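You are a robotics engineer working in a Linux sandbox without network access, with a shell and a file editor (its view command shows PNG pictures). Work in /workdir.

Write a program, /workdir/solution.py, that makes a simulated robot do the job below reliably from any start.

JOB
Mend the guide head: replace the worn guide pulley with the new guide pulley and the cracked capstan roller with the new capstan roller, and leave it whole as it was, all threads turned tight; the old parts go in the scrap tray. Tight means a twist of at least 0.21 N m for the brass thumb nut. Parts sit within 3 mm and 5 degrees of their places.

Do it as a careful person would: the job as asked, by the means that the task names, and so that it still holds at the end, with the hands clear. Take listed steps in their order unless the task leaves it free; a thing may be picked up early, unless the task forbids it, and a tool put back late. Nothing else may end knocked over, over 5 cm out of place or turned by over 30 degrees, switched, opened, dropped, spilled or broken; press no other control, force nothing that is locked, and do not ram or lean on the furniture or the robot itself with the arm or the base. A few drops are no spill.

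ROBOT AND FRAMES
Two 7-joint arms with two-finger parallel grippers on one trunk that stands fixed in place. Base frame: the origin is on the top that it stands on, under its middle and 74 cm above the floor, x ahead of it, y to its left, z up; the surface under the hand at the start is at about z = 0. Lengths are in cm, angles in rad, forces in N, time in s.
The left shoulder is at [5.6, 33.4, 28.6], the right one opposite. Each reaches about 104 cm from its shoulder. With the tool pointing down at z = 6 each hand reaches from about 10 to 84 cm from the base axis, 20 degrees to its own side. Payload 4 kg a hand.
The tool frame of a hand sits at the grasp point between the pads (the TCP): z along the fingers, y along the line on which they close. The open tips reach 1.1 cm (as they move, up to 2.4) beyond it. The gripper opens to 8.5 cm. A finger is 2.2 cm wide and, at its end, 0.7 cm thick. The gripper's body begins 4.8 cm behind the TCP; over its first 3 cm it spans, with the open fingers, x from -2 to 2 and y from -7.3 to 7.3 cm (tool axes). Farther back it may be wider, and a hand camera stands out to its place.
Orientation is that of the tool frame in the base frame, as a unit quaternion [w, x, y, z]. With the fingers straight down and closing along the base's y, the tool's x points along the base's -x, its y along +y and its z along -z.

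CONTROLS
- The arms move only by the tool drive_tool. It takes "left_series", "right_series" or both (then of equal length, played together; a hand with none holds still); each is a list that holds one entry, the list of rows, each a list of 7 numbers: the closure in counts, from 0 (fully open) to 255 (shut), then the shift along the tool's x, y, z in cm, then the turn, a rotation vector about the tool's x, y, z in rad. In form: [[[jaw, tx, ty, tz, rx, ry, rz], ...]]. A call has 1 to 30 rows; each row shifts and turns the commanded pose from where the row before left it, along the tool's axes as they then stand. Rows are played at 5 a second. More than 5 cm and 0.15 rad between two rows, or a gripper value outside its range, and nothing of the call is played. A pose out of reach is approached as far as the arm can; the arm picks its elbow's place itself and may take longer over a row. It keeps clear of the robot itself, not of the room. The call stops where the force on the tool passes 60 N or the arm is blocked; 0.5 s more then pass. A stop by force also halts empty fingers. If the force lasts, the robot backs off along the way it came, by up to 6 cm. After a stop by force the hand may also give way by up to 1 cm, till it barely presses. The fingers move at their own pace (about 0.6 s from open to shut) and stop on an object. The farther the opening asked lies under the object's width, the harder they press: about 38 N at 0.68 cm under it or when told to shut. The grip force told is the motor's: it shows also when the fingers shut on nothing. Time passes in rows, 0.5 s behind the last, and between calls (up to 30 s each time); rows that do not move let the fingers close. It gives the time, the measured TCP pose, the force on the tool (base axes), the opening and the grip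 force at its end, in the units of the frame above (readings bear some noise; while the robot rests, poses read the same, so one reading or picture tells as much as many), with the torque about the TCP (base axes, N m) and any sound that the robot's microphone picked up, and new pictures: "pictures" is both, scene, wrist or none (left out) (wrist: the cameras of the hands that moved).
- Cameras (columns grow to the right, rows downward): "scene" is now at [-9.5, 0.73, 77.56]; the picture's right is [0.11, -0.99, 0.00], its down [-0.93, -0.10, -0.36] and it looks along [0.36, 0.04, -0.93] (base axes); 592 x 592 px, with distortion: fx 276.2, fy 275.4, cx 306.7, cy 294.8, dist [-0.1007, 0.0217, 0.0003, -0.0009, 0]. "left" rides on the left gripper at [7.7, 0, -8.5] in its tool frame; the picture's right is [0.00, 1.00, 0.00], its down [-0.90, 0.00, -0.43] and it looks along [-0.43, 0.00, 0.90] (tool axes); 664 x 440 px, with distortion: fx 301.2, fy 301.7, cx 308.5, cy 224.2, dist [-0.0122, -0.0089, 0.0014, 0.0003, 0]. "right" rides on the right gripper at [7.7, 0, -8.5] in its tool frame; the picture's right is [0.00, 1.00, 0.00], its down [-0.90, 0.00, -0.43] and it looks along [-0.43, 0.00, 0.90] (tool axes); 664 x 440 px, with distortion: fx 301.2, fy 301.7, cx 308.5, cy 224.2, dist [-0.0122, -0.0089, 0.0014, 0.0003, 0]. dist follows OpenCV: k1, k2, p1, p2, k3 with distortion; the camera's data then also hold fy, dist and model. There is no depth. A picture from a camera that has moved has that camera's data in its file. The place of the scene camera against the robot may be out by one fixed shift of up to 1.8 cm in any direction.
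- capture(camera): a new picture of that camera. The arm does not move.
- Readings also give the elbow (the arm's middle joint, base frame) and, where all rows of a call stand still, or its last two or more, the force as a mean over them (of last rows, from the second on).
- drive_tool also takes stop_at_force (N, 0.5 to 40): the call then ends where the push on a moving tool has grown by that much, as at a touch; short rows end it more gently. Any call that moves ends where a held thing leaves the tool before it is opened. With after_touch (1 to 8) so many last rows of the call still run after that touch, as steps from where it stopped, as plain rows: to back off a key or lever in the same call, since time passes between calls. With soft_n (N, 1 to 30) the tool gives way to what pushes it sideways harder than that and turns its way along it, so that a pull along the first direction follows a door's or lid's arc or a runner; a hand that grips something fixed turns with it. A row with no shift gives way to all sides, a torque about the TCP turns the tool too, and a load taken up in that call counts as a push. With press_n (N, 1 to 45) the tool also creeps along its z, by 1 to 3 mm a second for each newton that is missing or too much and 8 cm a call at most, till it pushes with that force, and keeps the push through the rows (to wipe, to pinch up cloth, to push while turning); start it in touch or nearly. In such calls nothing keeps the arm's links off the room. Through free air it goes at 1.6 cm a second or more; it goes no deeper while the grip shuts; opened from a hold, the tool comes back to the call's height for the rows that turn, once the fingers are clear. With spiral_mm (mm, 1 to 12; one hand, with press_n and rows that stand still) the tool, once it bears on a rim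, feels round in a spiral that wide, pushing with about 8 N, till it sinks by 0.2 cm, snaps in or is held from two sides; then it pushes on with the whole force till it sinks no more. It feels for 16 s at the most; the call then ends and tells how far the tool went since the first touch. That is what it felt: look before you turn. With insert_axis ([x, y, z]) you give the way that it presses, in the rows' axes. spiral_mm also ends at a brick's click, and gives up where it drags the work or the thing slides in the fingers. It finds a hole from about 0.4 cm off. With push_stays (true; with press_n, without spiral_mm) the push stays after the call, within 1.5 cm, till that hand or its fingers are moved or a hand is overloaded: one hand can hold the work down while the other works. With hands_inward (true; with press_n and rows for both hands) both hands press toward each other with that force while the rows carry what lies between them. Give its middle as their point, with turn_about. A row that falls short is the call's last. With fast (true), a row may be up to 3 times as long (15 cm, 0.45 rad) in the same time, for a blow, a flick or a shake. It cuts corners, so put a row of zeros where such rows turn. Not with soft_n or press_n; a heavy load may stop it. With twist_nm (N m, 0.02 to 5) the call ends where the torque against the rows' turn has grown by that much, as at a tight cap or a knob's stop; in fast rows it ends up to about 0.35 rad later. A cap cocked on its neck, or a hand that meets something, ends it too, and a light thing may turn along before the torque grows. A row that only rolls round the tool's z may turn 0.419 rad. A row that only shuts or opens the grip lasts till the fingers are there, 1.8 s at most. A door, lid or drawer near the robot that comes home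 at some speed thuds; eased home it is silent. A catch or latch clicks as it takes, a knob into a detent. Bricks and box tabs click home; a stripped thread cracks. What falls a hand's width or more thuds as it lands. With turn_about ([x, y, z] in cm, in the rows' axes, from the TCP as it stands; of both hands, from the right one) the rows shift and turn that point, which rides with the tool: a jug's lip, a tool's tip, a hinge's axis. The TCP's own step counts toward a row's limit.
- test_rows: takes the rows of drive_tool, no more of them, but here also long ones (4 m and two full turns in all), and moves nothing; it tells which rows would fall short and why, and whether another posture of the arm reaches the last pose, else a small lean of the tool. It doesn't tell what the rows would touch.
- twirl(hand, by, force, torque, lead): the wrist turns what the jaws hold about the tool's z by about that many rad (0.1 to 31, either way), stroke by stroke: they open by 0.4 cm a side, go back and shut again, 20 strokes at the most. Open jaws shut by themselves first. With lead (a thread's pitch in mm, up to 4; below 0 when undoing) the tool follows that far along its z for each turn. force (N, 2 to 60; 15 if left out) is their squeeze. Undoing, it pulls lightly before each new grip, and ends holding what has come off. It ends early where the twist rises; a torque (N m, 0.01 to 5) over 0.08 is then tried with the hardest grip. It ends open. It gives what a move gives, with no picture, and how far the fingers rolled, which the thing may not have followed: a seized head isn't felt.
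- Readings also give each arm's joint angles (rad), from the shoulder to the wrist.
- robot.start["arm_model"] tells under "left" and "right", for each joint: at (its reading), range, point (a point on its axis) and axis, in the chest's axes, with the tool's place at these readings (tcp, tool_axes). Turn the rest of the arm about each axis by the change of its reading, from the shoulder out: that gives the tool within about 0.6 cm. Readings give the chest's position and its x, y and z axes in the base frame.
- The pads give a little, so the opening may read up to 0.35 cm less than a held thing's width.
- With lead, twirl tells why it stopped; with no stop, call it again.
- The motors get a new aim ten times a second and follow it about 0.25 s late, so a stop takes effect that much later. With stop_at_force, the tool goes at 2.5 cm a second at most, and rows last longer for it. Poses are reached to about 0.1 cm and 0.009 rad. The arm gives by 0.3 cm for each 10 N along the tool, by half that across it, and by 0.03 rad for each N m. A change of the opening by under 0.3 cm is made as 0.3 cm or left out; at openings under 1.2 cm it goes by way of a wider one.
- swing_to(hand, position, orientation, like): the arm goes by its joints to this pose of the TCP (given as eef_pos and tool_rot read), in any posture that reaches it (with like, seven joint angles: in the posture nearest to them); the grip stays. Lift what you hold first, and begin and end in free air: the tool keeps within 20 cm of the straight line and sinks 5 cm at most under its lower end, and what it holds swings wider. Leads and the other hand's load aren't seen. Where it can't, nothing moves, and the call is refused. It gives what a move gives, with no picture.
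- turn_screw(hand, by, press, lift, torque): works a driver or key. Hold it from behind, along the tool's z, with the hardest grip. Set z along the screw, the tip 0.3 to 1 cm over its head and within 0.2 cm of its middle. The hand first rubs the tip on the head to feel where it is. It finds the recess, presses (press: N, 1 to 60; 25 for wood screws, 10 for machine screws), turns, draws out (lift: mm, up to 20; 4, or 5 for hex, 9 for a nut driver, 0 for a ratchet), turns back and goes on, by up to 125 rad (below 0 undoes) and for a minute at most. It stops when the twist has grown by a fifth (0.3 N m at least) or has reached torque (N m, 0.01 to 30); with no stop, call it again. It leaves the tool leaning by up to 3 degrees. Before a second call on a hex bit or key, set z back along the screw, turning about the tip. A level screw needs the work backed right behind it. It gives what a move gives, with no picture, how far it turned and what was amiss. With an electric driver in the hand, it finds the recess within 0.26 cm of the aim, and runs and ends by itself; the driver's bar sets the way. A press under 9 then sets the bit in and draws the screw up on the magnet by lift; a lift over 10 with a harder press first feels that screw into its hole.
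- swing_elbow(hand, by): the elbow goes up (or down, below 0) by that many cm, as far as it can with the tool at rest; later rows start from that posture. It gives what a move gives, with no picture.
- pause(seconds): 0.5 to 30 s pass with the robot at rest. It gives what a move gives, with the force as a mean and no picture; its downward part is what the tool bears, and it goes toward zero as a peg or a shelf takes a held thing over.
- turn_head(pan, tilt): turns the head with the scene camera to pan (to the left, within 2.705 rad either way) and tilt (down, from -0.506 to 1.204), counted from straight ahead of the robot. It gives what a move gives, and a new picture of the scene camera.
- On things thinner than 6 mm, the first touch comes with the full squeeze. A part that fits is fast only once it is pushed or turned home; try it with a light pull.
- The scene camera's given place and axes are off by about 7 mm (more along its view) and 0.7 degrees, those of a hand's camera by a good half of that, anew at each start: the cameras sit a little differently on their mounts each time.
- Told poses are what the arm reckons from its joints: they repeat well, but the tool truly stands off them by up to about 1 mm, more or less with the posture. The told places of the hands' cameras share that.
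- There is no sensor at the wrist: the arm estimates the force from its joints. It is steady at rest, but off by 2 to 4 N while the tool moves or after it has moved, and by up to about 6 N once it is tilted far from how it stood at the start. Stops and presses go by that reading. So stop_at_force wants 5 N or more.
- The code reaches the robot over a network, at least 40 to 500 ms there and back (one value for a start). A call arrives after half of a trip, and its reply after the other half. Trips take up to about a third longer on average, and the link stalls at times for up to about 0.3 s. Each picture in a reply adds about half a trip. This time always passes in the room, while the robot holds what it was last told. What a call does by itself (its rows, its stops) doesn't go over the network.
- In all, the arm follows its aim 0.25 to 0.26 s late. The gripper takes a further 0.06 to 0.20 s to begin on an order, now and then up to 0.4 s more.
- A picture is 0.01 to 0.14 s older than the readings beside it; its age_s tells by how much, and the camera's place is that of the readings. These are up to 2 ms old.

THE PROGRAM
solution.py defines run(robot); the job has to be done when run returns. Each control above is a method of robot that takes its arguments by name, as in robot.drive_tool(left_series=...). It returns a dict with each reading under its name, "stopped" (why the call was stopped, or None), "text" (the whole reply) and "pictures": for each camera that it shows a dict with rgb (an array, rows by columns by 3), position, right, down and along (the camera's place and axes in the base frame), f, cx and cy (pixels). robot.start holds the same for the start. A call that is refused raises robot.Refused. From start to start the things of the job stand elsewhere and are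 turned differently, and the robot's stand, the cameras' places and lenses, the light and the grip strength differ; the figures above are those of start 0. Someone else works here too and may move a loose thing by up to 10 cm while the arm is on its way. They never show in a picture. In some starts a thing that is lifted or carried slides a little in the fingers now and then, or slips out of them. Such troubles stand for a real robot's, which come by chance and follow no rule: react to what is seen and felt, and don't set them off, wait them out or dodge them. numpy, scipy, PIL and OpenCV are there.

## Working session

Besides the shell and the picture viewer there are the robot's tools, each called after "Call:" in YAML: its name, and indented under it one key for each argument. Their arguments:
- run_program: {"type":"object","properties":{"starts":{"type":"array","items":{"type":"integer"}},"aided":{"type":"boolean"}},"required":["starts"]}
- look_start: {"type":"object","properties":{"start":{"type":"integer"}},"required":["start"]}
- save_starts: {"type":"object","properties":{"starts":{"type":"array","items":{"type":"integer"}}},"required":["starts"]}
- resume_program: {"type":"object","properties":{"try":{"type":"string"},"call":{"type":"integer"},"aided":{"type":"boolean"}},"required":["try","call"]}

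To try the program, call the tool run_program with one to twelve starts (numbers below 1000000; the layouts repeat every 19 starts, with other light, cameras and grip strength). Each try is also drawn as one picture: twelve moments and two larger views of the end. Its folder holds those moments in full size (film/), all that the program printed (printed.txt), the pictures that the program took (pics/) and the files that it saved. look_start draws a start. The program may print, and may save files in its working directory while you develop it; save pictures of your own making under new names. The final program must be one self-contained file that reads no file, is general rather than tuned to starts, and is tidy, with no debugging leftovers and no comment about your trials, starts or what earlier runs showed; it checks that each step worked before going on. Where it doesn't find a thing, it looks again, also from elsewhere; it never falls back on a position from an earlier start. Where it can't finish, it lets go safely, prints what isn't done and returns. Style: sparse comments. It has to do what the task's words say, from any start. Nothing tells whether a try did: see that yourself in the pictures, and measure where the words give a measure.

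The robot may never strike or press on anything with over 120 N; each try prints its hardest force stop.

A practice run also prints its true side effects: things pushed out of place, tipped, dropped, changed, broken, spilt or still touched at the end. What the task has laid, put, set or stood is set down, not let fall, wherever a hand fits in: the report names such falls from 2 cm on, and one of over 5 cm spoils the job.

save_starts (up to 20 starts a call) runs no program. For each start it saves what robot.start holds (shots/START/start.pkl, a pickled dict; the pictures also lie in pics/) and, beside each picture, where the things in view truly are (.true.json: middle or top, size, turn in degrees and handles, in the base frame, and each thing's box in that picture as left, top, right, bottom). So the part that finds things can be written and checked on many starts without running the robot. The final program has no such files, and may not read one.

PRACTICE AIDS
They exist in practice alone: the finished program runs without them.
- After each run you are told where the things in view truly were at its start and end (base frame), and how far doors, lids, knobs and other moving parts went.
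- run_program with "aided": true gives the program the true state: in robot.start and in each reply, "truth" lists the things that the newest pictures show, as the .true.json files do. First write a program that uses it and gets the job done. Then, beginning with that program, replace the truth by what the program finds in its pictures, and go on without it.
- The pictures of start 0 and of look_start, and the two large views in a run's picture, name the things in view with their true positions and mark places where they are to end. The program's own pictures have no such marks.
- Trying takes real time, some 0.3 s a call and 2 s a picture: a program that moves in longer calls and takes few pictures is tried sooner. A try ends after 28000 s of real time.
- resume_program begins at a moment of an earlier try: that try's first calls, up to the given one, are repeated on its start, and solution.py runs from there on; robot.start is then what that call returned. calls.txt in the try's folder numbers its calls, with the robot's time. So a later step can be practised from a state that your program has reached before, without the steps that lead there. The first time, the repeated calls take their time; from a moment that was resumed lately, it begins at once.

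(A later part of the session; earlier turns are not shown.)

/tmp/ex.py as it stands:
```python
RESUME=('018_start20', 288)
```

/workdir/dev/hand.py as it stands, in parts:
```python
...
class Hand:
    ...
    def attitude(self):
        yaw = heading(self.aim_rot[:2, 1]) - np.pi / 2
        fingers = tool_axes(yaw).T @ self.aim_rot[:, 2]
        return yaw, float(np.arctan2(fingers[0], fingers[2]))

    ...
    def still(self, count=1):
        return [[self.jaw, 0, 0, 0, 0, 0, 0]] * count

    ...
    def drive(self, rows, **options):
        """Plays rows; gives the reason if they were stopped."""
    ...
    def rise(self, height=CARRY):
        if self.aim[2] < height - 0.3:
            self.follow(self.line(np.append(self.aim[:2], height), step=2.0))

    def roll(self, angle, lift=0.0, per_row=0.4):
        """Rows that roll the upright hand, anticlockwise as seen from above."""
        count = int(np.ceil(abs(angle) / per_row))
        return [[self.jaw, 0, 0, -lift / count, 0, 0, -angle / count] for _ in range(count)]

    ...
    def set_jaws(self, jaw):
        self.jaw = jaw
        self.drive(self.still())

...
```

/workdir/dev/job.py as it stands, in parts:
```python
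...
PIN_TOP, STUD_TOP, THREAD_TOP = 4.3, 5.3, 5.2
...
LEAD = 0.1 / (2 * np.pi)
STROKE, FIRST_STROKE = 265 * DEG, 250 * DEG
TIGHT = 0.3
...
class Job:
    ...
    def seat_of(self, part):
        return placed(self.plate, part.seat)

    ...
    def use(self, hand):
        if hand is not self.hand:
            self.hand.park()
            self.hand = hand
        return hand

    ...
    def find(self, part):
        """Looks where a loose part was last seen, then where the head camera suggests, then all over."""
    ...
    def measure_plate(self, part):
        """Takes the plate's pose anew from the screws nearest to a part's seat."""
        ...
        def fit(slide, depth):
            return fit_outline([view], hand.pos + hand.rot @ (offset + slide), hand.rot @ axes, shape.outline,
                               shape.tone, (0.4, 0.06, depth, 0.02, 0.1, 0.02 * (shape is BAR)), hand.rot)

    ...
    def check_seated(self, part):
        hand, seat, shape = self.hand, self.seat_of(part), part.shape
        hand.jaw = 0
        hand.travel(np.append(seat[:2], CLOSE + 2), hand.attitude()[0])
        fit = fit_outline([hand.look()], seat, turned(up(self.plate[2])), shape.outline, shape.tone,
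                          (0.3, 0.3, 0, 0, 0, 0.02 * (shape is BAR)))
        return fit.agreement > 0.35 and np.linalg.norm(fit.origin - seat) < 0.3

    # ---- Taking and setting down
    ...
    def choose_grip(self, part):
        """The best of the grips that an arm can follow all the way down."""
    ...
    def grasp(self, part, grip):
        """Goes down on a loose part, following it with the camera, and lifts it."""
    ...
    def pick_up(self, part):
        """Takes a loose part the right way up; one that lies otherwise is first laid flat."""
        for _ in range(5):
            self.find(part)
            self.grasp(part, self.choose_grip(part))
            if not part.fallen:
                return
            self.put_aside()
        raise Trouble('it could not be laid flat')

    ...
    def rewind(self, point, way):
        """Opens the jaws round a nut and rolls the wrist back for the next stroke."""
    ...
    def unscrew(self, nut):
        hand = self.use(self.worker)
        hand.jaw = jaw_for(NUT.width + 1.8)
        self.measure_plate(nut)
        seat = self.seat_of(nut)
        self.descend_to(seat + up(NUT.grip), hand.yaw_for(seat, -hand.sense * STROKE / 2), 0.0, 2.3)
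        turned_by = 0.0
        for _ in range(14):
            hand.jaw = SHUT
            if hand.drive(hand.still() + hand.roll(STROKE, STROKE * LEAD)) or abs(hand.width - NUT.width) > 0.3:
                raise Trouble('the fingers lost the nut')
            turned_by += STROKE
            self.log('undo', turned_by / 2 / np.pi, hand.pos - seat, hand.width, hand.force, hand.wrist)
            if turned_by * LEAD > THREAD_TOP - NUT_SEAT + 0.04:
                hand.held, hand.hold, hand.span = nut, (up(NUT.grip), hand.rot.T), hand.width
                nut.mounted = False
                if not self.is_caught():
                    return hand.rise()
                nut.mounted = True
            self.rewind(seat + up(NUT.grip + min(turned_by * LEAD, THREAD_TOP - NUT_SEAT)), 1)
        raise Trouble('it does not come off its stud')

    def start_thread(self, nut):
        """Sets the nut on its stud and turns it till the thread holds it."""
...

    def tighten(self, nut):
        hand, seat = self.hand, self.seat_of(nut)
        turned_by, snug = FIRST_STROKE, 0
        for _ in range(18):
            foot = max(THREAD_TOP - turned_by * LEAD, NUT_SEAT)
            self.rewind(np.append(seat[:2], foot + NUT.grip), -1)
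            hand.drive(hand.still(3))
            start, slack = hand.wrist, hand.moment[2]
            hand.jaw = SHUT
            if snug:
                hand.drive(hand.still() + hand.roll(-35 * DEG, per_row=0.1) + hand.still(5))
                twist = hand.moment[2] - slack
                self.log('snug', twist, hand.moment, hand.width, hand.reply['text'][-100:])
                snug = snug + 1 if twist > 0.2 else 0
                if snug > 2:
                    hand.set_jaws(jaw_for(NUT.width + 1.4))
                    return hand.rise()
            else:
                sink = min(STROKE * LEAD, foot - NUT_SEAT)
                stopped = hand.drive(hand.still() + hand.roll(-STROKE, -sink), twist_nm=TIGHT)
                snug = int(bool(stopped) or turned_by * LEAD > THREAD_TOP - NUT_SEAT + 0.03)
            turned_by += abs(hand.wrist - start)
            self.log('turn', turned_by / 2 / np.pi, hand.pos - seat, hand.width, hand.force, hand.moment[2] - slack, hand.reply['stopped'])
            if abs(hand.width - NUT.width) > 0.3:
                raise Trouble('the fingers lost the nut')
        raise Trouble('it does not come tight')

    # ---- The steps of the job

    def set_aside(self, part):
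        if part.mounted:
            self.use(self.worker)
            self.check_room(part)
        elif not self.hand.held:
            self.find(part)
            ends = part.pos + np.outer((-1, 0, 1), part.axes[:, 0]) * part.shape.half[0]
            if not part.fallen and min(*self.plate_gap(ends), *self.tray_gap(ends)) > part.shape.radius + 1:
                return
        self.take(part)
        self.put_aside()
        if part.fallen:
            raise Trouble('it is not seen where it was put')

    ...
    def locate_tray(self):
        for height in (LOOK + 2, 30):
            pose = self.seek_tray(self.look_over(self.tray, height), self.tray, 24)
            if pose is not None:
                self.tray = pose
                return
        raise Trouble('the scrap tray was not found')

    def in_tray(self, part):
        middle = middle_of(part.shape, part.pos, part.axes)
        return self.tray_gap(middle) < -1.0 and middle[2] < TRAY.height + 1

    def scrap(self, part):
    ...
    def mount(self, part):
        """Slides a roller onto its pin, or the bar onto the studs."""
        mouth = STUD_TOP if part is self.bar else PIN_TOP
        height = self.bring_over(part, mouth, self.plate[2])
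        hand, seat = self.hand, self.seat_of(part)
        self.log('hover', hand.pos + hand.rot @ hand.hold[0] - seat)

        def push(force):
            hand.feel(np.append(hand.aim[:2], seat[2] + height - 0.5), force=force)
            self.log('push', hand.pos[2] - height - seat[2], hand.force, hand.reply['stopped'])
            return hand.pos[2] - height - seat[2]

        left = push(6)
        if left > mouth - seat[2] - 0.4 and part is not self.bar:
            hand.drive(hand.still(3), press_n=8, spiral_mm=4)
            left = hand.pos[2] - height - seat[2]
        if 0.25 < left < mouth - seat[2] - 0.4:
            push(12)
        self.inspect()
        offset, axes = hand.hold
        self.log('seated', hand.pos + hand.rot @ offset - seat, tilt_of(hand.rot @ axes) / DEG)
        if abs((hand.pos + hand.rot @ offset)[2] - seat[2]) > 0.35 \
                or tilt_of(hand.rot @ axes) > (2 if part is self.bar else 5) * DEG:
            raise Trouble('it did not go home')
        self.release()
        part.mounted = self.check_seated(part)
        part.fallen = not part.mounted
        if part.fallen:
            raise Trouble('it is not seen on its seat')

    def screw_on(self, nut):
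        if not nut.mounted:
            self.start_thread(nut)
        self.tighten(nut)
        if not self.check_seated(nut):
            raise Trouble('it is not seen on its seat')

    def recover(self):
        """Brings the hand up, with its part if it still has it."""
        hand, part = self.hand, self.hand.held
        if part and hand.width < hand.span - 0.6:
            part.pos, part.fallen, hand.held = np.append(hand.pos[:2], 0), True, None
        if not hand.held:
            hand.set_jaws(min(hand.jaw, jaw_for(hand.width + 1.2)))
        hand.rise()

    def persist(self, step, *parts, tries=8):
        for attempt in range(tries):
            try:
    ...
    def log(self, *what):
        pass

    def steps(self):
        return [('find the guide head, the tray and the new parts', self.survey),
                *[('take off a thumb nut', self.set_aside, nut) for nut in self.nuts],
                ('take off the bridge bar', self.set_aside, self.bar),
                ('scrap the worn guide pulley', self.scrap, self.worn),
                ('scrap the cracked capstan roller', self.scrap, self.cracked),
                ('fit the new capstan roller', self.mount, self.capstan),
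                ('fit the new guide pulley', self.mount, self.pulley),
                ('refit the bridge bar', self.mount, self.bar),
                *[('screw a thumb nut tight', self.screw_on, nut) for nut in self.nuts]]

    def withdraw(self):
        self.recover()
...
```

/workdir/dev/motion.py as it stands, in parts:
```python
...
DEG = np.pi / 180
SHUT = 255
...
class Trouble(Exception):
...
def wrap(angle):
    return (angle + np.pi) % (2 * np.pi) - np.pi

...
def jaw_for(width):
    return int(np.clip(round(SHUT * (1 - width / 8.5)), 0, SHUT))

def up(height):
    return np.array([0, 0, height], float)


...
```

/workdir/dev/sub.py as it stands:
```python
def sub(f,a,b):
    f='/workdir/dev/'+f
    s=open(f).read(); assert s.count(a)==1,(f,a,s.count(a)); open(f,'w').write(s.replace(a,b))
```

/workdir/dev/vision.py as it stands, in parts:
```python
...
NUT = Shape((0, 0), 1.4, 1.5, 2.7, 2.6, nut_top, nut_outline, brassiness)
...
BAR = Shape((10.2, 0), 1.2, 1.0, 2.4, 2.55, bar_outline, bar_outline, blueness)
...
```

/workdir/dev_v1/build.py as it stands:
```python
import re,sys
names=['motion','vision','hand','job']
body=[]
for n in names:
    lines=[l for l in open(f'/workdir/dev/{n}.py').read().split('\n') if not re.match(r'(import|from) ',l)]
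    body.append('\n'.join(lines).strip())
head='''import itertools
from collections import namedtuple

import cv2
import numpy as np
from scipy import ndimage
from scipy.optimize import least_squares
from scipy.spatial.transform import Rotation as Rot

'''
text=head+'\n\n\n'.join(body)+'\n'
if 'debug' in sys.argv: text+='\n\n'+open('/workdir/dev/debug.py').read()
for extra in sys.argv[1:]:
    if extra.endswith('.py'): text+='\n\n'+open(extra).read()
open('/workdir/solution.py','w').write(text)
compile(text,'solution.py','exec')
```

Call:
resume_program:
  try: "018_start20"
  call: 288
  aided: true

```text
start 20: the program ran to its end; ended at 1045 s after 295 calls; force stops 0; side effects: none; picture: runs/019_start20/film.png
truly, at the start (base frame, cm): guide pulley middle [30.5, 15.8, 2.3], turned -90.0 degrees; capstan roller middle [28.2, -24.4, 1.1], turned -176.0 degrees; guide pulley middle [16.7, -15.9, 1.1], turned 55.0 degrees; bridge bar middle [30.5, 10.0, 4.1], turned -90.0 degrees; brass thumb nut middle [30.5, 20.0, 5.3], turned -90.0 degrees; brass thumb nut middle [30.5, 0.0, 5.3], turned -90.0 degrees; worn guide pulley middle [30.5, 4.2, 2.3], turned -90.0 degrees; cracked capstan roller middle [30.5, 10.0, 2.3], turned -90.0 degrees; scrap tray top [31.0, 34.0, 0.4], turned -90.0 degrees; leaflet middle [60.5, 2.3, 13.3], turned -78.0 degrees; guide head plate middle [30.5, 10.0, 2.7], turned -90.0 degrees; clamp knob middle [34.0, 56.5, 1.0], turned 0.0 degrees; scrap tray middle [31.0, 34.0, 1.8], turned -90.0 degrees; unpolished connector middle [24.0, 52.1, 3.6], turned -90.0 degrees; unpolished connector middle [24.0, 55.3, 3.6], turned -90.0 degrees; unpolished connector middle [24.0, 58.5, 3.6], turned -90.0 degrees
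truly, at the end (base frame, cm): guide pulley middle [30.6, 15.5, 2.3], turned -90.0 degrees; capstan roller middle [30.6, 9.7, 2.3], turned 153.0 degrees; guide pulley middle [30.5, 3.9, 2.3], turned 86.0 degrees; bridge bar middle [30.6, 9.7, 4.1], turned -90.0 degrees; brass thumb nut middle [30.7, 19.7, 5.3], turned 62.0 degrees; brass thumb nut middle [30.5, -0.3, 5.3], turned 51.0 degrees; worn guide pulley middle [28.3, 31.7, 1.5], turned -90.0 degrees; cracked capstan roller middle [33.6, 36.1, 1.5], turned -90.0 degrees; scrap tray top [31.0, 34.0, 0.4], turned -90.0 degrees; unpolished connector middle [24.0, 61.7, 3.6], turned -90.0 degrees; unpolished connector middle [24.0, 58.5, 3.6], turned -90.0 degrees; unpolished connector middle [24.0, 64.9, 3.6], turned -90.0 degrees; unpolished connector middle [24.0, 55.3, 3.6], turned -90.0 degrees; unpolished connector middle [24.0, 52.1, 3.6], turned -90.0 degrees; clamp knob middle [34.0, 56.5, 1.0], turned 0.0 degrees; brass collar middle [34.0, 65.5, 0.6], turned 0.0 degrees
screw_on brass thumb nut: it does not come tight
The guide head is mended.
```

```bash
cd /workdir; cut -c1-200 runs/019_start20/log.txt
```

```text
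[289 518s] STEP refit the bridge bar
[293 522s] plate [30.59  9.72] 269.85 seat moved [-0.02 -0.02]
[295 525s] spot bridge bar True from z 19.98 [40.99 -8.38  0.  ] q 1.00 err [-0.01 -0.08  0.  ] tilt 0 yaw -90.0
[296 525s] grip right turn 0.00 lean 0.00 open 4.40 room 4.00 cost 0.00
[298 527s] spot bridge bar True from z 9.49 [41.01 -8.35  0.  ] q 1.00 err [ 0.01 -0.05  0.  ] tilt 0 yaw -90.0
[300 528s] spot bridge bar True from z 4.38 [40.99 -8.31  0.  ] q 1.00 err [-0.01 -0.01  0.  ] tilt 0 yaw -90.0
[302 530s] spot bridge bar True from z 2.58 [41.02 -8.32  0.  ] q 0.86 err [ 0.02 -0.02  0.  ] tilt 0 yaw -90.0
[306 537s] inspect True [-0.03  0.03  2.62] was [0.01 0.   2.59] tilt [0.3  0.91] q 0.48 w 2.40 err [-0.01 -0.03 -0.09] tilt 0 yaw -90.0
[310 541s] hover [0.01 0.02 2.11]
[311 545s] push -0.04 [ 0.7 -2.1  0.9] stopped in row 16 (right hand): the force on the tool changed by as much as was asked; the commanded pose now lies on the row's line, as far along as the tool go
[312 545s] inspect True [-0.01  0.08  2.57] was [-0.03  0.03  2.62] tilt [0.05 0.4 ] q 0.53 w 2.40 err [0.04 0.   0.01] tilt 1 yaw -90.0
[312 545s] seated [0.06 0.08 0.01] 0.58
[316 550s] check bridge bar True q 0.90 err [-0.01 -0.08  0.  ] tilt 0 yaw -90.0
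[316 550s] STEP screw a thumb nut tight
[318 551s] plate [30.58  9.73] 269.96 seat moved [0.01 0.01]
[320 553s] spot brass thumb nut True from z 19.96 [25.86 -8.03  0.  ] q 1.00 err [-0.04 -0.03 -0.05] tilt 0 yaw -14.0
[321 553s] grip right turn 0.00 lean 0.00 open 4.70 room 4.34 cost 0.00
[323 556s] spot brass thumb nut True from z 9.54 [25.92 -8.05  0.  ] q 1.00 err [ 0.02 -0.05 -0.05] tilt 0 yaw -14.0
[325 557s] spot brass thumb nut True from z 4.94 [25.94 -8.07  0.  ] q 1.00 err [ 0.04 -0.07 -0.05] tilt 0 yaw -14.0
[327 559s] spot brass thumb nut True from z 2.60 [25.95 -8.03  0.  ] q 1.00 err [ 0.05 -0.03 -0.05] tilt 0 yaw -14.0
[331 565s] inspect True [ 0.08 -0.    2.59] was [ 0.06 -0.    2.59] tilt [0.02 0.43] q 0.95 w 2.69 err [-0.08 -0.03 -0.03] tilt 1 yaw 73.0
[336 570s] touch True 5.19 [0.04 0.01 0.59] [-0.3  0.1  1.2]
[337 577s] first 5.13 [-0.05  0.05  0.53] [-3.6  0.4  5.3] None
[340 582s] pull True -5.30 0.00
[345 594s] turn 1.12 [-0.1  -0.09  3.08] 2.69 [-0.3 -3.9  0.4] 0.20 None
[349 606s] turn 1.57 [-0.06  0.02  3.04] 2.75 [-1.8 -1.1  3.4] -0.06 None
[353 617s] turn 2.04 [-0.08  0.03  2.96] 2.75 [-0.8 -1.6  2.1] -0.13 None
[357 628s] turn 2.51 [-0.16  0.    2.83] 2.75 [-1.8 -2.1  1.4] -0.23 None
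[361 640s] turn 2.96 [0.03 0.04 2.79] 2.69 [-0.1  4.6  1. ] -0.21 None
   # 365 651.90 stopped in row 7 (right hand): the torque grew by the amount asked; the commanded pose is now the measured one
[365 652s] turn 3.13 [-0.02 -0.05  2.8 ] 2.72 [0.1 0.1 0.1] 0.14 stopped in row 7 (right hand): the torque grew by the amount asked; the commanded pose is now the measured one
[369 661s] snug -0.02 [ 0.26 -0.11 -0.06] 2.75 8.58]
chest axes: [[1.0, 0.0, 0.0], [0.0, 1.0, 0.0], [0.0, 0.0, 1.0]]
head pan, tilt: [0.002, 1.201]
[369 661s] turn 3.22 [ 0.01 -0.05  2.91] 2.75 [-0.6 -3.6  1.6] -0.02 None
[373 670s] turn 3.65 [-0.1  -0.05  2.79] 2.69 [-0.5 -2.5  0.1] 0.19 None
   # 377 680.80 stopped in row 10 (right hand): the torque grew by the amount asked; the commanded pose is now the measured one
[377 681s] turn 4.01 [-0.16  0.    2.82] 2.75 [-0.9 -1.5  0.4] 0.16 stopped in row 10 (right hand): the torque grew by the amount asked; the commanded pose is now the measured one
[381 690s] snug 0.35 [ 0.06 -0.15  0.23] 2.72 8.58]
chest axes: [[1.0, 0.0, 0.0], [0.0, 1.0, 0.0], [0.0, 0.0, 1.0]]
head pan, tilt: [0.002, 1.201]
[381 690s] turn 4.09 [-0.09 -0.01  2.8 ] 2.72 [-2.  -1.6  0.2] 0.35 None
[385 698s] snug 0.14 [0.25 0.33 0.02] 2.72 8.58]
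chest axes: [[1.0, 0.0, 0.0], [0.0, 1.0, 0.0], [0.0, 0.0, 1.0]]
head pan, tilt: [0.002, 1.201]
[385 698s] turn 4.18 [-0.01 -0.03  2.76] 2.72 [ 1.2 -0.3  0.3] 0.14 None
   # 389 704.30 stopped in row 2 (right hand): the torque grew by the amount asked; the commanded pose is now the measured one
[389 704s] turn 4.19 [-0.04 -0.02  2.76] 2.72 [-0.7 -1.8  1.3] 0.07 stopped in row 2 (right hand): the torque grew by the amount asked; the commanded pose is now the measured one
[393 712s] snug -0.04 [-0.16  0.08  0.02] 2.69 8.58]
chest axes: [[1.0, 0.0, 0.0], [0.0, 1.0, 0.0], [0.0, 0.0, 1.0]]
head pan, tilt: [0.002, 1.201]
[393 712s] turn 4.28 [-0.04 -0.04  2.76] 2.69 [-0.1 -0.6  1.9] -0.04 None
   # 397 717.70 stopped in row 2 (right hand): the torque grew by the amount asked; the commanded pose is now the measured one
[397 718s] turn 4.28 [ 0.   -0.01  2.74] 2.69 [-0.1 -1.3  1.1] -0.02 stopped in row 2 (right hand): the torque grew by the amount asked; the commanded pose is now the measured one
[401 725s] snug 0.21 [0.43 0.19 0.4 ] 2.69 8.58]
chest axes: [[1.0, 0.0, 0.0], [0.0, 1.0, 0.0], [0.0, 0.0, 1.0]]
head pan, tilt: [0.002, 1.201]
[401 725s] turn 4.37 [ 0.   -0.01  2.74] 2.69 [ 1.4 -1.   0.2] 0.21 None
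[405 732s] snug 0.39 [0.4  0.07 0.38] 2.69 8.58]
chest axes: [[1.0, 0.0, 0.0], [0.0, 1.0, 0.0], [0.0, 0.0, 1.0]]
head pan, tilt: [0.002, 1.201]
[409 735s] check brass thumb nut True q 0.82 err [0.07 0.04 0.05] tilt 0 yaw 51.0
[409 735s] STEP screw a thumb nut tight
[411 740s] plate [30.63  9.66] 269.82 seat moved [ 0.08 -0.08]
[413 742s] spot brass thumb nut True from z 20.02 [16.9  15.73  0.  ] q 1.00 err [ 0.    0.03 -0.05] tilt 0 yaw -6.0
[414 742s] grip right turn 0.00 lean 0.00 open 4.70 room 5.01 cost 0.00
[416 744s] spot brass thumb nut True from z 9.61 [16.91 15.7   0.  ] q 1.00 err [ 0.01  0.   -0.05] tilt 0 yaw -6.0
[418 746s] spot brass thumb nut True from z 4.88 [16.94 15.7   0.  ] q 1.00 err [ 0.04  0.   -0.05] tilt 0 yaw -6.0
[420 748s] spot brass thumb nut True from z 2.62 [16.94 15.73  0.  ] q 1.00 err [ 0.04  0.03 -0.05] tilt 0 yaw -6.0
[424 754s] inspect True [0.1  0.01 2.61] was [0.   0.   2.61] tilt [-0.89 -0.31] q 0.90 w 2.75 err [-0.04 -0.07  0.01] tilt 1 yaw 94.0
[429 759s] touch True 5.22 [-0.06  0.04  0.62] [1.  1.4 1.5]
[430 766s] first 5.15 [-0.03 -0.    0.55] [ 0.  -1.1  3. ] None
[433 770s] pull True -2.60 0.00
[438 784s] turn 1.23 [-0.03  0.03  3.13] 2.69 [-3.9 -2.3  2.8] -0.07 None
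[442 796s] turn 1.78 [-0.03  0.05  3.  ] 2.75 [-0.9 -1.9  2.8] 0.14 None
[446 809s] turn 2.33 [-0.07  0.03  2.96] 2.69 [-0.3 -1.5  2.9] -0.19 None
[450 821s] turn 2.88 [-0.08  0.03  2.84] 2.69 [-1.1  3.2  0.9] -0.01 None
[454 832s] turn 3.44 [0.   0.02 2.78] 2.69 [0.  2.4 2. ] -0.04 None
[458 844s] turn 3.98 [-0.03 -0.01  2.71] 2.72 [ 1.5 -1.9  1.8] 0.12 None
[462 856s] turn 4.53 [-0.03 -0.03  2.68] 2.72 [ 0.7 -1.   2.4] 0.03 None
   # 466 864.70 stopped in row 5 (right hand): the torque grew by the amount asked; the commanded pose is now the measured one
[466 865s] turn 4.62 [-0.08  0.11  2.68] 2.75 [0.7 2.9 0.7] 0.09 stopped in row 5 (right hand): the torque grew by the amount asked; the commanded pose is now the measured one
[470 873s] snug 0.32 [-0.27  0.56  0.16] 2.72 8.58]
chest axes: [[1.0, 0.0, 0.0], [0.0, 1.0, 0.0], [0.0, 0.0, 1.0]]
head pan, tilt: [0.002, 1.201]
[470 873s] turn 4.71 [-0.04 -0.02  2.73] 2.72 [1.8 0.7 2.3] 0.32 None
[474 880s] snug 0.01 [-0.2   0.19  0.05] 2.75 8.58]
chest axes: [[1.0, 0.0, 0.0], [0.0, 1.0, 0.0], [0.0, 0.0, 1.0]]
head pan, tilt: [0.002, 1.201]
[474 880s] turn 4.80 [-0.03 -0.02  2.72] 2.75 [ 1.2  0.7 -0.4] 0.01 None
   # 478 886.00 stopped in row 2 (right hand): the torque grew by the amount asked; the commanded pose is now the measured one
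[478 886s] turn 4.81 [-0.02 -0.03  2.67] 2.69 [ 0.4 -2.1  0.3] -0.35 stopped in row 2 (right hand): the torque grew by the amount asked; the commanded pose is now the measured one
[482 893s] snug -0.19 [ 0.48  0.22 -0.23] 2.69 8.58]
chest axes: [[1.0, 0.0, 0.0], [0.0, 1.0, 0.0], [0.0, 0.0, 1.0]]
head pan, tilt: [0.002, 1.201]
[482 893s] turn 4.90 [ 0.04 -0.01  2.71] 2.69 [ 0.3 -1.8  0.5] -0.19 None
   # 486 897.90 stopped in row 3 (right hand): the torque grew by the amount asked; the commanded pose is now the measured one
[486 898s] turn 4.91 [ 0.02 -0.02  2.73] 2.69 [-0.3 -0.5  1.1] 0.12 stopped in row 3 (right hand): the torque grew by the amount asked; the commanded pose is now the measured one
[490 905s] snug 0.09 [0.06 0.12 0.  ] 2.69 8.58]
chest axes: [[1.0, 0.0, 0.0], [0.0, 1.0, 0.0], [0.0, 0.0, 1.0]]
head pan, tilt: [0.002, 1.201]
[490 905s] turn 5.00 [ 0.01 -0.01  2.72] 2.69 [-0.2 -0.2  1.4] 0.09 None
   # 494 909.60 stopped in row 3 (right hand): the torque grew by the amount asked; the commanded pose is now the measured one
[494 910s] turn 5.01 [-0.03 -0.07  2.67] 2.69 [-1.5 -0.4  1. ] -0.33 stopped in row 3 (right hand): the torque grew by the amount asked; the commanded pose is now the measured one
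[498 916s] snug -0.01 [-0.15  0.16 -0.06] 2.69 8.58]
chest axes: [[1.0, 0.0, 0.0], [0.0, 1.0, 0.0], [0.0, 0.0, 1.0]]
head pan, tilt: [0.002, 1.201]
[498 916s] turn 5.10 [ 0.   -0.03  2.66] 2.69 [ 1.1 -0.4  1.5] -0.01 None
   # 502 921.40 stopped in row 3 (right hand): the torque grew by the amount asked; the commanded pose is now the measured one
[502 921s] turn 5.12 [-0.09 -0.1   2.68] 2.69 [-0.4 -0.8  0.8] -0.20 stopped in row 3 (right hand): the torque grew by the amount asked; the commanded pose is now the measured one
[506 928s] snug -0.02 [-0.13  0.05 -0.16] 2.69 8.58]
chest axes: [[1.0, 0.0, 0.0], [0.0, 1.0, 0.0], [0.0, 0.0, 1.0]]
head pan, tilt: [0.002, 1.201]
[506 928s] turn 5.21 [0.04 0.01 2.69] 2.69 [ 0.  -0.4  0.3] -0.02 None
PRINT screw_on brass thumb nut: it does not come tight
[506 928s] RECOVER
   # 512 935.10 stopped in row 3 (right hand): the torque grew by the amount asked; the commanded pose is now the measured one
[512 935s] turn 0.70 [0.03 0.01 3.13] 2.69 [-1.2 -1.7  1.3] -0.17 stopped in row 3 (right hand): the torque grew by the amount asked; the commanded pose is now the measured one
[516 942s] snug -0.18 [-0.05  0.15 -0.28] 2.69 8.58]
chest axes: [[1.0, 0.0, 0.0], [0.0, 1.0, 0.0], [0.0, 0.0, 1.0]]
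head pan, tilt: [0.002, 1.201]
[516 942s] turn 0.80 [ 0.01 -0.04  3.14] 2.69 [0.9 0.5 1.4] -0.18 None
   # 520 947.10 stopped in row 3 (right hand): the torque grew by the amount asked; the commanded pose is now the measured one
[520 947s] turn 0.81 [ 0.01 -0.04  3.12] 2.69 [-0.4 -1.5  1.6] -0.23 stopped in row 3 (right hand): the torque grew by the amount asked; the commanded pose is now the measured one
[524 954s] snug -0.08 [-0.22 -0.04 -0.15] 2.69 8.58]
chest axes: [[1.0, 0.0, 0.0], [0.0, 1.0, 0.0], [0.0, 0.0, 1.0]]
head pan, tilt: [0.002, 1.201]
[524 954s] turn 0.90 [ 0.07 -0.01  3.16] 2.69 [1.1 0.  1.1] -0.08 None
   # 528 958.80 stopped in row 3 (right hand): the torque grew by the amount asked; the commanded pose is now the measured one
[528 959s] turn 0.91 [ 0.   -0.02  3.1 ] 2.69 [-1.2 -0.6  0.9] -0.20 stopped in row 3 (right hand): the torque grew by the amount asked; the commanded pose is now the measured one
[532 965s] snug -0.15 [-0.28 -0.14 -0.2 ] 2.69 8.58]
chest axes: [[1.0, 0.0, 0.0], [0.0, 1.0, 0.0], [0.0, 0.0, 1.0]]
head pan, tilt: [0.002, 1.201]
[532 965s] turn 1.00 [-0.02 -0.01  3.11] 2.69 [-0.5  1.2  0.7] -0.15 None
   # 536 970.20 stopped in row 3 (right hand): the torque grew by the amount asked; the commanded pose is now the measured one
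[536 970s] turn 1.01 [-0.13 -0.07  3.08] 2.69 [-0.3 -4.3  1.9] -0.03 stopped in row 3 (right hand): the torque grew by the amount asked; the commanded pose is now the measured one
[540 977s] snug 0.09 [ 0.15  0.26 -0.01] 2.69 8.58]
chest axes: [[1.0, 0.0, 0.0], [0.0, 1.0, 0.0], [0.0, 0.0, 1.0]]
head pan, tilt: [0.002, 1.201]
[540 977s] turn 1.10 [ 0.   -0.02  3.16] 2.69 [ 1.4 -1.3  1.3] 0.09 None
   # 544 982.00 stopped in row 3 (right hand): the torque grew by the amount asked; the commanded pose is now the measured one
[544 982s] turn 1.12 [-0.03 -0.03  3.12] 2.69 [-0.5 -1.3  1.4] -0.04 stopped in row 3 (right hand): the torque grew by the amount asked; the commanded pose is now the measured one
[548 990s] snug 0.06 [0.25 0.04 0.15] 2.69 8.58]
chest axes: [[1.0, 0.0, 0.0], [0.0, 1.0, 0.0], [0.0, 0.0, 1.0]]
head pan, tilt: [0.002, 1.201]
[548 990s] turn 1.21 [-0.07 -0.01  3.06] 2.69 [-1.5 -0.4  0.1] 0.06 None
   # 552 994.70 stopped in row 3 (right hand): the torque grew by the amount asked; the commanded pose is now the measured one
[552 995s] turn 1.22 [-0.1  -0.1   3.05] 2.69 [-1.9 -1.   1.6] -0.04 stopped in row 3 (right hand): the torque grew by the amount asked; the commanded pose is now the measured one
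[556 1002s] snug -0.16 [ 0.29  0.09 -0.21] 2.69 8.58]
chest axes: [[1.0, 0.0, 0.0], [0.0, 1.0, 0.0], [0.0, 0.0, 1.0]]
head pan, tilt: [0.002, 1.201]
[556 1002s] turn 1.31 [0.03 0.01 3.11] 2.69 [ 0.5 -0.5 -0.3] -0.16 None
   # 560 1006.50 stopped in row 3 (right hand): the torque grew by the amount asked; the commanded pose is now the measured one
[560 1006s] turn 1.33 [-0.09 -0.08  3.06] 2.69 [-2.2 -2.5  1.1] -0.07 stopped in row 3 (right hand): the torque grew by the amount asked; the commanded pose is now the measured one
[564 1013s] snug 0.02 [-0.19 -0.03 -0.1 ] 2.69 8.58]
chest axes: [[1.0, 0.0, 0.0], [0.0, 1.0, 0.0], [0.0, 0.0, 1.0]]
head pan, tilt: [0.002, 1.201]
[564 1013s] turn 1.42 [0.04 0.01 3.07] 2.69 [0.1 0.2 2.1] 0.02 None
   # 568 1018.40 stopped in row 3 (right hand): the torque grew by the amount asked; the commanded pose is now the measured one
[568 1018s] turn 1.43 [-0.04 -0.03  3.05] 2.69 [-1.8 -1.4  0.1] -0.38 stopped in row 3 (right hand): the torque grew by the amount asked; the commanded pose is now the measured one
[572 1025s] snug 0.23 [ 0.22 -0.05  0.06] 2.69 8.58]
chest axes: [[1.0, 0.0, 0.0], [0.0, 1.0, 0.0], [0.0, 0.0, 1.0]]
head pan, tilt: [0.002, 1.201]
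[572 1025s] turn 1.52 [0.01 0.   3.03] 2.69 [-1.  -0.1  0. ] 0.23 None
[576 1032s] snug 0.26 [0.46 0.02 0.21] 2.69 8.58]
chest axes: [[1.0, 0.0, 0.0], [0.0, 1.0, 0.0], [0.0, 0.0, 1.0]]
head pan, tilt: [0.002, 1.201]
[580 1035s] check brass thumb nut True q 0.93 err [-0.04 -0.04  0.05] tilt 0 yaw 62.0
[580 1035s] RECOVER
PRINT The guide head is mended.
```

```bash
cd /workdir; grep -h undo runs/018_start20/log.txt | head -12 | cut -c1-160; grep -l twirl runs/*/solution.py; grep -h -i -E "twirl|rolled|twist" runs/00*/printed.txt runs/01[0-5]*/printed.txt | cut -c1-420 | head -30
```

```text
[27 60s] undo 0.74 [-0.05 -0.12  2.68] 2.69 [-2.9 -2.3 -0.9] 1.34
[30 69s] undo 1.47 [ 0.05 -0.05  2.8 ] 2.69 [-2.2 -2.  -1.3] 2.30
[33 79s] undo 2.21 [ 0.1  -0.1   2.87] 2.69 [-1.5 -4.2 -1.2] 2.29
[36 89s] undo 2.94 [ 0.1  -0.02  2.95] 2.72 [-1.5 -1.3 -0.7] 2.42
[39 100s] undo 3.68 [ 0.11 -0.09  3.01] 2.69 [-2.4 -1.6  0.1] 2.23
[42 109s] undo 4.42 [ 0.08 -0.07  3.1 ] 2.75 [-0.5 -2.9  0.4] 2.29
[45 119s] undo 5.15 [ 0.07 -0.11  3.13] 2.75 [-0.6 -3.9 -1.3] 2.31
[48 129s] undo 5.89 [-0.03 -0.07  3.19] 2.69 [-0.2 -0.9 -0.1] 2.39
[51 139s] undo 6.62 [-0.06 -0.1   3.32] 2.69 [ 1.5 -0.1  0.5] 2.31
[72 180s] undo 0.74 [-0.01 -0.02  2.68] 2.72 [-0.7  2.  -2.3] 1.67
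[75 190s] undo 1.47 [-0.01  0.05  2.8 ] 2.75 [ 0.6  1.2 -0.5] 2.37
[78 201s] undo 2.21 [-0.04 -0.05  2.85] 2.75 [-1.1 -0.1  0.5] 2.35
runs/003_start0/solution.py
runs/004_start0/solution.py
runs/012_start0/solution.py
t: 78.9 | right_eef_pos: [30.53, -5.03, 7.43] | right_tool_rot: [0.004, 0.001, 1.0, 0.003] | right_force: [1.1, 1.8, 1.7] | right_mean force: [1.08, 1.77, 1.64] | right_moment: [-0.39, 0.04, 0.19] | right_width: 4.17 | right_grip_force: 0.1 | fingers rolled: -6.283 | strokes: 4
t: 150.4 | right_eef_pos: [30.53, -5.06, 7.6] | right_tool_rot: [0.004, 0.003, 1.0, 0.011] | right_force: [-0.7, 1.3, 1.4] | right_mean force: [-0.64, 1.33, 1.44] | right_moment: [-0.34, -0.23, 0.22] | right_width: 4.2 | right_grip_force: 0.0 | fingers rolled: -12.566 | strokes: 6
t: 188.1 | right_eef_pos: [30.54, -5.08, 7.79] | right_tool_rot: [0.004, 0.005, 1.0, 0.016] | right_force: [0.2, -0.7, 0.2] | right_mean force: [0.14, -0.67, 0.16] | right_moment: [0.14, -0.05, 0.31] | right_width: 4.2 | right_grip_force: 0.1 | fingers rolled: -6.283 | strokes: 4 39.72563982009888
t: 226.2 | right_eef_pos: [30.59, -5.11, 7.86] | right_tool_rot: [0.007, 0.01, 1.0, 0.017] | right_force: [0.1, 0.9, 1.7] | right_mean force: [0.14, 1.0, 1.78] | right_moment: [-0.22, -0.11, 0.21] | right_width: 4.2 | right_grip_force: 0.0 | fingers rolled: -6.283 | strokes: 4 36.18757963180542
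t: 264.2 | right_eef_pos: [30.61, -5.12, 8.03] | right_tool_rot: [0.006, 0.011, 1.0, 0.021] | right_force: [-0.6, -0.8, 1.8] | right_mean force: [-0.52, -0.83, 1.82] | right_moment: [-0.14, -0.26, 0.26] | right_width: 4.2 | right_grip_force: 0.0 | fingers rolled: -6.283 | strokes: 4 35.60195255279541
t: 311.0 | right_eef_pos: [30.6, -5.11, 8.28] | right_tool_rot: [0.002, 0.026, 0.999, 0.024] | right_force: [-0.6, 0.4, 1.2] | right_mean force: [-0.64, 0.34, 1.26] | right_moment: [0.03, -0.08, 0.06] | right_width: 4.17 | right_grip_force: 0.1 | fingers rolled: -6.283 | strokes: 6 44.783610582351685
t: 372.6 | right_eef_pos: [30.71, -5.15, 8.42] | right_tool_rot: [-0.002, 0.257, 0.966, 0.029] | right_force: [-0.6, -0.3, 2.0] | right_mean force: [-0.53, -0.26, 2.0] | right_moment: [-0.05, -0.23, 0.3] | right_width: 4.2 | right_grip_force: 0.0 | fingers rolled: -5.864 | strokes: 8 62.667776584625244
t: 454.8 | right_eef_pos: [30.66, -4.99, 9.14] | right_tool_rot: [-0.017, 0.72, 0.694, 0.025] | right_force: [-0.1, -0.3, 1.9] | right_mean force: [-1.04, -0.11, 3.17] | right_moment: [-0.01, -0.09, 0.15] | right_width: 0.0 | right_grip_force: 27.5 | fingers rolled: -6.039 | strokes: 9 | stopped: the grip shut on nothing 92.09967279434204
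twist 170 per 20 {} yaw -140.5->-141.0 w 2.69 g 37.6 Mz 0.2 0.17 open 0.07 d 0.10 [([30.5, -5.0, 5.4], 83.0), ([30.4, 5.0, 2.7], -90.0)]
twist 8 per 4 {} yaw 1.9->1.9 w 2.69 g 37.9 Mz -0.1 -0.12 open 0.16 d -0.28 [([30.5, -5.0, 5.4], 76.0), ([30.4, 5.0, 2.7], -90.0)]
twist 8 per 4 {} yaw -5.5->-6.2 w 2.69 g 37.5 Mz 0.41 0.35 open 0.3 d 0.05 [([30.5, -5.0, 5.3], 69.0), ([30.4, 5.0, 2.7], -90.0)]
twist 8 per 4 {} yaw -13.3->-14.1 w 2.69 g 37.6 Mz 0.5 0.3 open 0.11 d 0.19 [([30.5, -5.0, 5.3], 63.0), ([30.4, 5.0, 2.7], -90.0)]
twist 8 per 4 {} yaw -21.0->-22.0 w 2.72 g 37.3 Mz 0.64 0.49 open 0.11 d 0.38 [([30.5, -5.0, 5.3], 57.0), ([30.4, 5.0, 2.7], -90.0)]
twist 8 per 4 {} yaw -29.4->-30.1 w 2.77 g 37.3 Mz 0.5 0.46 open 0.12 d 0.34 [([30.5, -5.0, 5.3], 57.0), ([30.4, 5.0, 2.7], -90.0)]
twist 8 per 4 {} yaw -37.7->-37.9 w 2.77 g 37.7 Mz 0.45 0.33 open 0.28 d 0.05 [([30.5, -5.0, 5.3], 57.0), ([30.4, 5.0, 2.7], -90.0)]
twist 8 per 4 {} yaw -45.9->-46.2 w 2.72 g 37.8 Mz 0.42 0.26 open 0.32 d -0.06 [([30.5, -5.0, 5.3], 57.0), ([30.4, 5.0, 2.7], -90.0)]
twist 30 per 4 {} yaw -76.1->-76.2 w 2.69 g 37.9 Mz 0.34 0.2 open 0.2 d 0.00 [([30.5, -5.0, 5.3], 56.0), ([30.4, 5.0, 2.7], -90.0)]
twist 30 per 20 {} yaw -106.3->-106.3 w 2.72 g 37.5 Mz 0.26 0.02 open 0.21 d -0.19 [([30.5, -5.0, 5.3], 56.0), ([30.5, 5.0, 2.7], -90.0)]
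twist 90 per 10 {} yaw -85.1->-86.0 w 2.72 g 37.8 Mz 0.69 0.63 open 0.2 d 0.43 [([30.5, -5.0, 5.3], 55.0), ([30.5, 5.0, 2.7], -90.0)]
twist -6 per 3 {} yaw -80.3->-80.2 w 2.69 g 37.9 Mz -0.07 0.16 open 0.15 d 0.01 [([30.5, -5.0, 5.3], 56.0), ([30.5, 5.0, 2.7], -90.0)]
twist -6 per 3 {} yaw -75.0->-74.1 w 2.72 g 37.9 Mz -0.41 -0.14 open -0.01 d -0.13 [([30.5, -5.0, 5.3], 58.0), ([30.5, 5.0, 2.7], -90.0)]
twist -6 per 3 {} yaw -68.7->-68.2 w 2.72 g 37.4 Mz -0.2 -0.09 open 0.21 d -0.30 [([30.5, -5.0, 5.3], 63.0), ([30.5, 5.0, 2.7], -90.0)]
twist -6 per 3 {} yaw -62.5->-61.8 w 2.72 g 37.5 Mz -0.05 0.21 open 0.18 d 0.03 [([30.5, -5.0, 5.3], 69.0), ([30.5, 5.0, 2.7], -90.0)]
twist -10 per 3 {} yaw -52.4->-52.0 w 2.72 g 38.5 Mz 0.25 0.18 open 0.26 d -0.08 [([30.5, -5.0, 5.4], 80.0), ([30.5, 5.0, 2.7], -90.0)]
twist 60 per 5 {'twist_nm': 0.3} yaw -70.3->-70.0 w 2.69 g 37.6 Mz -0.14 0.01 open 0.05 d -0.04 [([30.5, -5.0, 5.3], 65.0), ([30.5, 5.0, 2.7], -90.0)]
twist -40 per 10 {} yaw -29.7->-29.8 w 2.69 g 18.1 Mz 0.26 0.27 open 0.27 d 0.00 [([30.5, -5.0, 5.4], 105.0), ([30.5, 5.0, 2.7], -90.0)]
twist 60 per 10 {} yaw -90.0->-90.0 w 2.77 g 20.4 Mz 0.23 0.24 open 0.07 d 0.17 [([30.5, -5.0, 5.3], 64.0), ([30.5, 5.0, 2.7], -90.0)]
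t: 298.4 | right_eef_pos: [30.49, -5.0, 7.01] | right_tool_rot: [0.001, 0.154, 0.988, 0.001] | right_force: [1.0, 1.0, 1.3] | right_mean force: [1.09, 1.06, 1.25] | right_moment: [-0.3, -0.06, 0.06] | right_width: 4.2 | right_grip_force: 0.1 | fingers rolled: 0.192 | strokes: 2 | stopped: the twist at the wrist rose to the torque asked for [([30.5, -5.0, 5.3], 58.0), ([30.5, 5.0, 2.7], -90.0)]
    raise Trouble(f'the {self.side} arm fell short by {miss:.1f} cm, {twist/DEG:.0f} deg')
```

```bash
cd /workdir; cat > /tmp/e1.py <<'E'
from sub import sub
import re
s=open('/workdir/dev/job.py').read()
a=s.index('    def tighten(self, nut):'); b=s.index('    # ---- The steps of the job')
s=s[:a]+'''    def tighten(self, nut):
        """Turns till the twist rises at once three times running; each time the pads then slip a little further."""
        hand, firm = self.hand, 0
        for _ in range(18):
            self.rewind(self.seat_of(nut) + up(NUT.grip + 0.1), -1)
            hand.set_jaws(SHUT)
            if abs(hand.width - NUT.width) > 0.3:
                raise Trouble('the fingers lost the nut')
            yaw = hand.attitude()[0]
            self.log('  from', hand.reply['right_joint angles'], hand.reply['right_elbow'])
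            stopped = hand.drive(hand.roll(-STROKE, -STROKE * LEAD), twist_nm=TIGHT)
            firm = firm + 1 if stopped and abs(wrap(hand.attitude()[0] - yaw)) < 25 * DEG else 0
            self.log('turn', (yaw - hand.attitude()[0]) / DEG % 360, hand.pos - self.seat_of(nut), hand.force, firm, hand.reply['right_joint angles'], hand.reply['right_elbow'])
            if firm:
                hand.drive(hand.roll(-30 * DEG, per_row=0.1))
            if firm == 3:
                hand.set_jaws(jaw_for(NUT.width + 1.4))
                return hand.rise()
        raise Trouble('it does not come tight')

'''+s[b:]
open('/workdir/dev/job.py','w').write(s)
sub('job.py','''        if not nut.mounted:
            self.start_thread(nut)
        self.tighten(nut)
        if not self.check_seated(nut):
            raise Trouble('it is not seen on its seat')
''','''        self.start_thread(nut)
        self.tighten(nut)
        if not self.check_seated(nut):
            raise Trouble('it is not seen on its seat')

    def verify(self):
        self.use(self.worker)
        self.locate_tray()
        for part in (self.worn, self.cracked):
            self.find(part)
            if not self.in_tray(part):
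                self.scrap(part)
        self.measure_plate(self.bar)
        if not all(self.check_seated(part) for part in (*self.nuts, self.bar)):
            raise Trouble('the guide head does not look whole')
''')
sub('job.py','''                          (0.3, 0.3, 0, 0, 0, 0.02 * (shape is BAR)))
        return fit.agreement > 0.35 and np.linalg.norm(fit.origin - seat) < 0.3
''','''                          (0.15, 0.15, 0.25, 0, 0, 0.02 * (shape is BAR)))
        self.log('  seat error', fit.origin - seat)
        return fit.agreement > 0.5 and np.abs(fit.origin - seat).max() < 0.3
''')
sub('job.py','''                ('scrap the cracked capstan roller', self.scrap, self.cracked),
                ('fit the new capstan roller', self.mount, self.capstan),
                ('fit the new guide pulley', self.mount, self.pulley),
''','''                ('fit the new guide pulley', self.mount, self.pulley),
                ('scrap the cracked capstan roller', self.scrap, self.cracked),
                ('fit the new capstan roller', self.mount, self.capstan),
''')
sub('job.py','''for nut in self.nuts]]

    def withdraw''','''for nut in self.nuts],
                ('check the finished work', self.verify)]

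    def withdraw''')
sub('job.py','''            if hand.drive(hand.still() + hand.roll(STROKE, STROKE * LEAD)) or abs(hand.width - NUT.width) > 0.3:
                raise Trouble('the fingers lost the nut')
''','''            if hand.drive(hand.still() + hand.roll(STROKE, STROKE * LEAD)) or abs(hand.width - NUT.width) > 0.3:
                if hand.width < NUT.width - 1.3:
                    nut.mounted, nut.fallen, nut.pos = False, True, seat
                raise Trouble('the fingers lost the nut')
''')
sub('job.py','''        mouth = STUD_TOP if part is self.bar else PIN_TOP
''','''        if part.mounted:
            return
        mouth = STUD_TOP if part is self.bar else PIN_TOP
''')
sub('job.py','''            self.find(part)
            self.grasp(part, self.choose_grip(part))
''','''            self.find(part)
            if part.shape is not NUT and np.linalg.norm(part.pos - self.seat_of(part)) < 0.4 and self.check_seated(part):
                part.mounted, part.fallen = True, False
                raise Trouble('it has slid down onto its seat')
            self.grasp(part, self.choose_grip(part))
''')
E
dev/py /tmp/e1.py; echo "RESUME=('019_start20', 316)" > /tmp/ex.py; python3 dev/build.py debug /tmp/ex.py; python3 dev/lint.py | head -3; sed -n 314,318p runs/019_start20/calls.txt; head -3 runs/019_start20/calls.txt; ls runs/019_start20/pics | head -3
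```

```text
undefined {}
unknown attrs set()
unused ['_PK']
314 547.5 s drive_tool
315 549.5 s drive_tool
316 549.5 s capture
317 551.2 s drive_tool
318 551.3 s capture
1 2.4 s drive_tool
2 8.2 s drive_tool
3 9.3 s turn_head
330_right.json
330_right.png
333_right.json
```

Call:
resume_program:
  try: "019_start20"
  call: 316
  aided: true

```text
start 20: the program ran to its end; ended at 1160 s after 301 calls; force stops 0; side effects: none; picture: runs/020_start20/film.png
truly, at the start (base frame, cm): guide pulley middle [30.5, 15.8, 2.3], turned -90.0 degrees; capstan roller middle [28.2, -24.4, 1.1], turned -176.0 degrees; guide pulley middle [16.7, -15.9, 1.1], turned 55.0 degrees; bridge bar middle [30.5, 10.0, 4.1], turned -90.0 degrees; brass thumb nut middle [30.5, 20.0, 5.3], turned -90.0 degrees; brass thumb nut middle [30.5, 0.0, 5.3], turned -90.0 degrees; worn guide pulley middle [30.5, 4.2, 2.3], turned -90.0 degrees; cracked capstan roller middle [30.5, 10.0, 2.3], turned -90.0 degrees; scrap tray top [31.0, 34.0, 0.4], turned -90.0 degrees; leaflet middle [60.5, 2.3, 13.3], turned -78.0 degrees; guide head plate middle [30.5, 10.0, 2.7], turned -90.0 degrees; clamp knob middle [34.0, 56.5, 1.0], turned 0.0 degrees; scrap tray middle [31.0, 34.0, 1.8], turned -90.0 degrees; unpolished connector middle [24.0, 52.1, 3.6], turned -90.0 degrees; unpolished connector middle [24.0, 55.3, 3.6], turned -90.0 degrees; unpolished connector middle [24.0, 58.5, 3.6], turned -90.0 degrees
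truly, at the end (base frame, cm): guide pulley middle [30.6, 15.5, 2.3], turned -91.0 degrees; capstan roller middle [30.6, 9.7, 2.3], turned 154.0 degrees; guide pulley middle [30.6, 3.9, 2.3], turned 87.0 degrees; bridge bar middle [30.6, 9.7, 4.1], turned -90.0 degrees; brass thumb nut middle [30.6, 19.7, 5.3], turned -136.0 degrees; brass thumb nut middle [30.6, -0.3, 5.3], turned 53.0 degrees; worn guide pulley middle [28.3, 31.7, 1.5], turned -90.0 degrees; cracked capstan roller middle [33.6, 36.1, 1.5], turned -90.0 degrees; scrap tray top [31.0, 34.0, 0.4], turned -90.0 degrees; unpolished connector middle [24.0, 61.7, 3.6], turned -90.0 degrees; unpolished connector middle [24.0, 58.5, 3.6], turned -90.0 degrees; unpolished connector middle [24.0, 64.9, 3.6], turned -90.0 degrees; unpolished connector middle [24.0, 55.3, 3.6], turned -90.0 degrees; unpolished connector middle [24.0, 52.1, 3.6], turned -90.0 degrees; clamp knob middle [34.0, 56.5, 1.0], turned 0.0 degrees; brass collar middle [34.0, 65.5, 0.6], turned 0.0 degrees
screw_on brass thumb nut: it is not seen on its seat
The guide head is mended.
```

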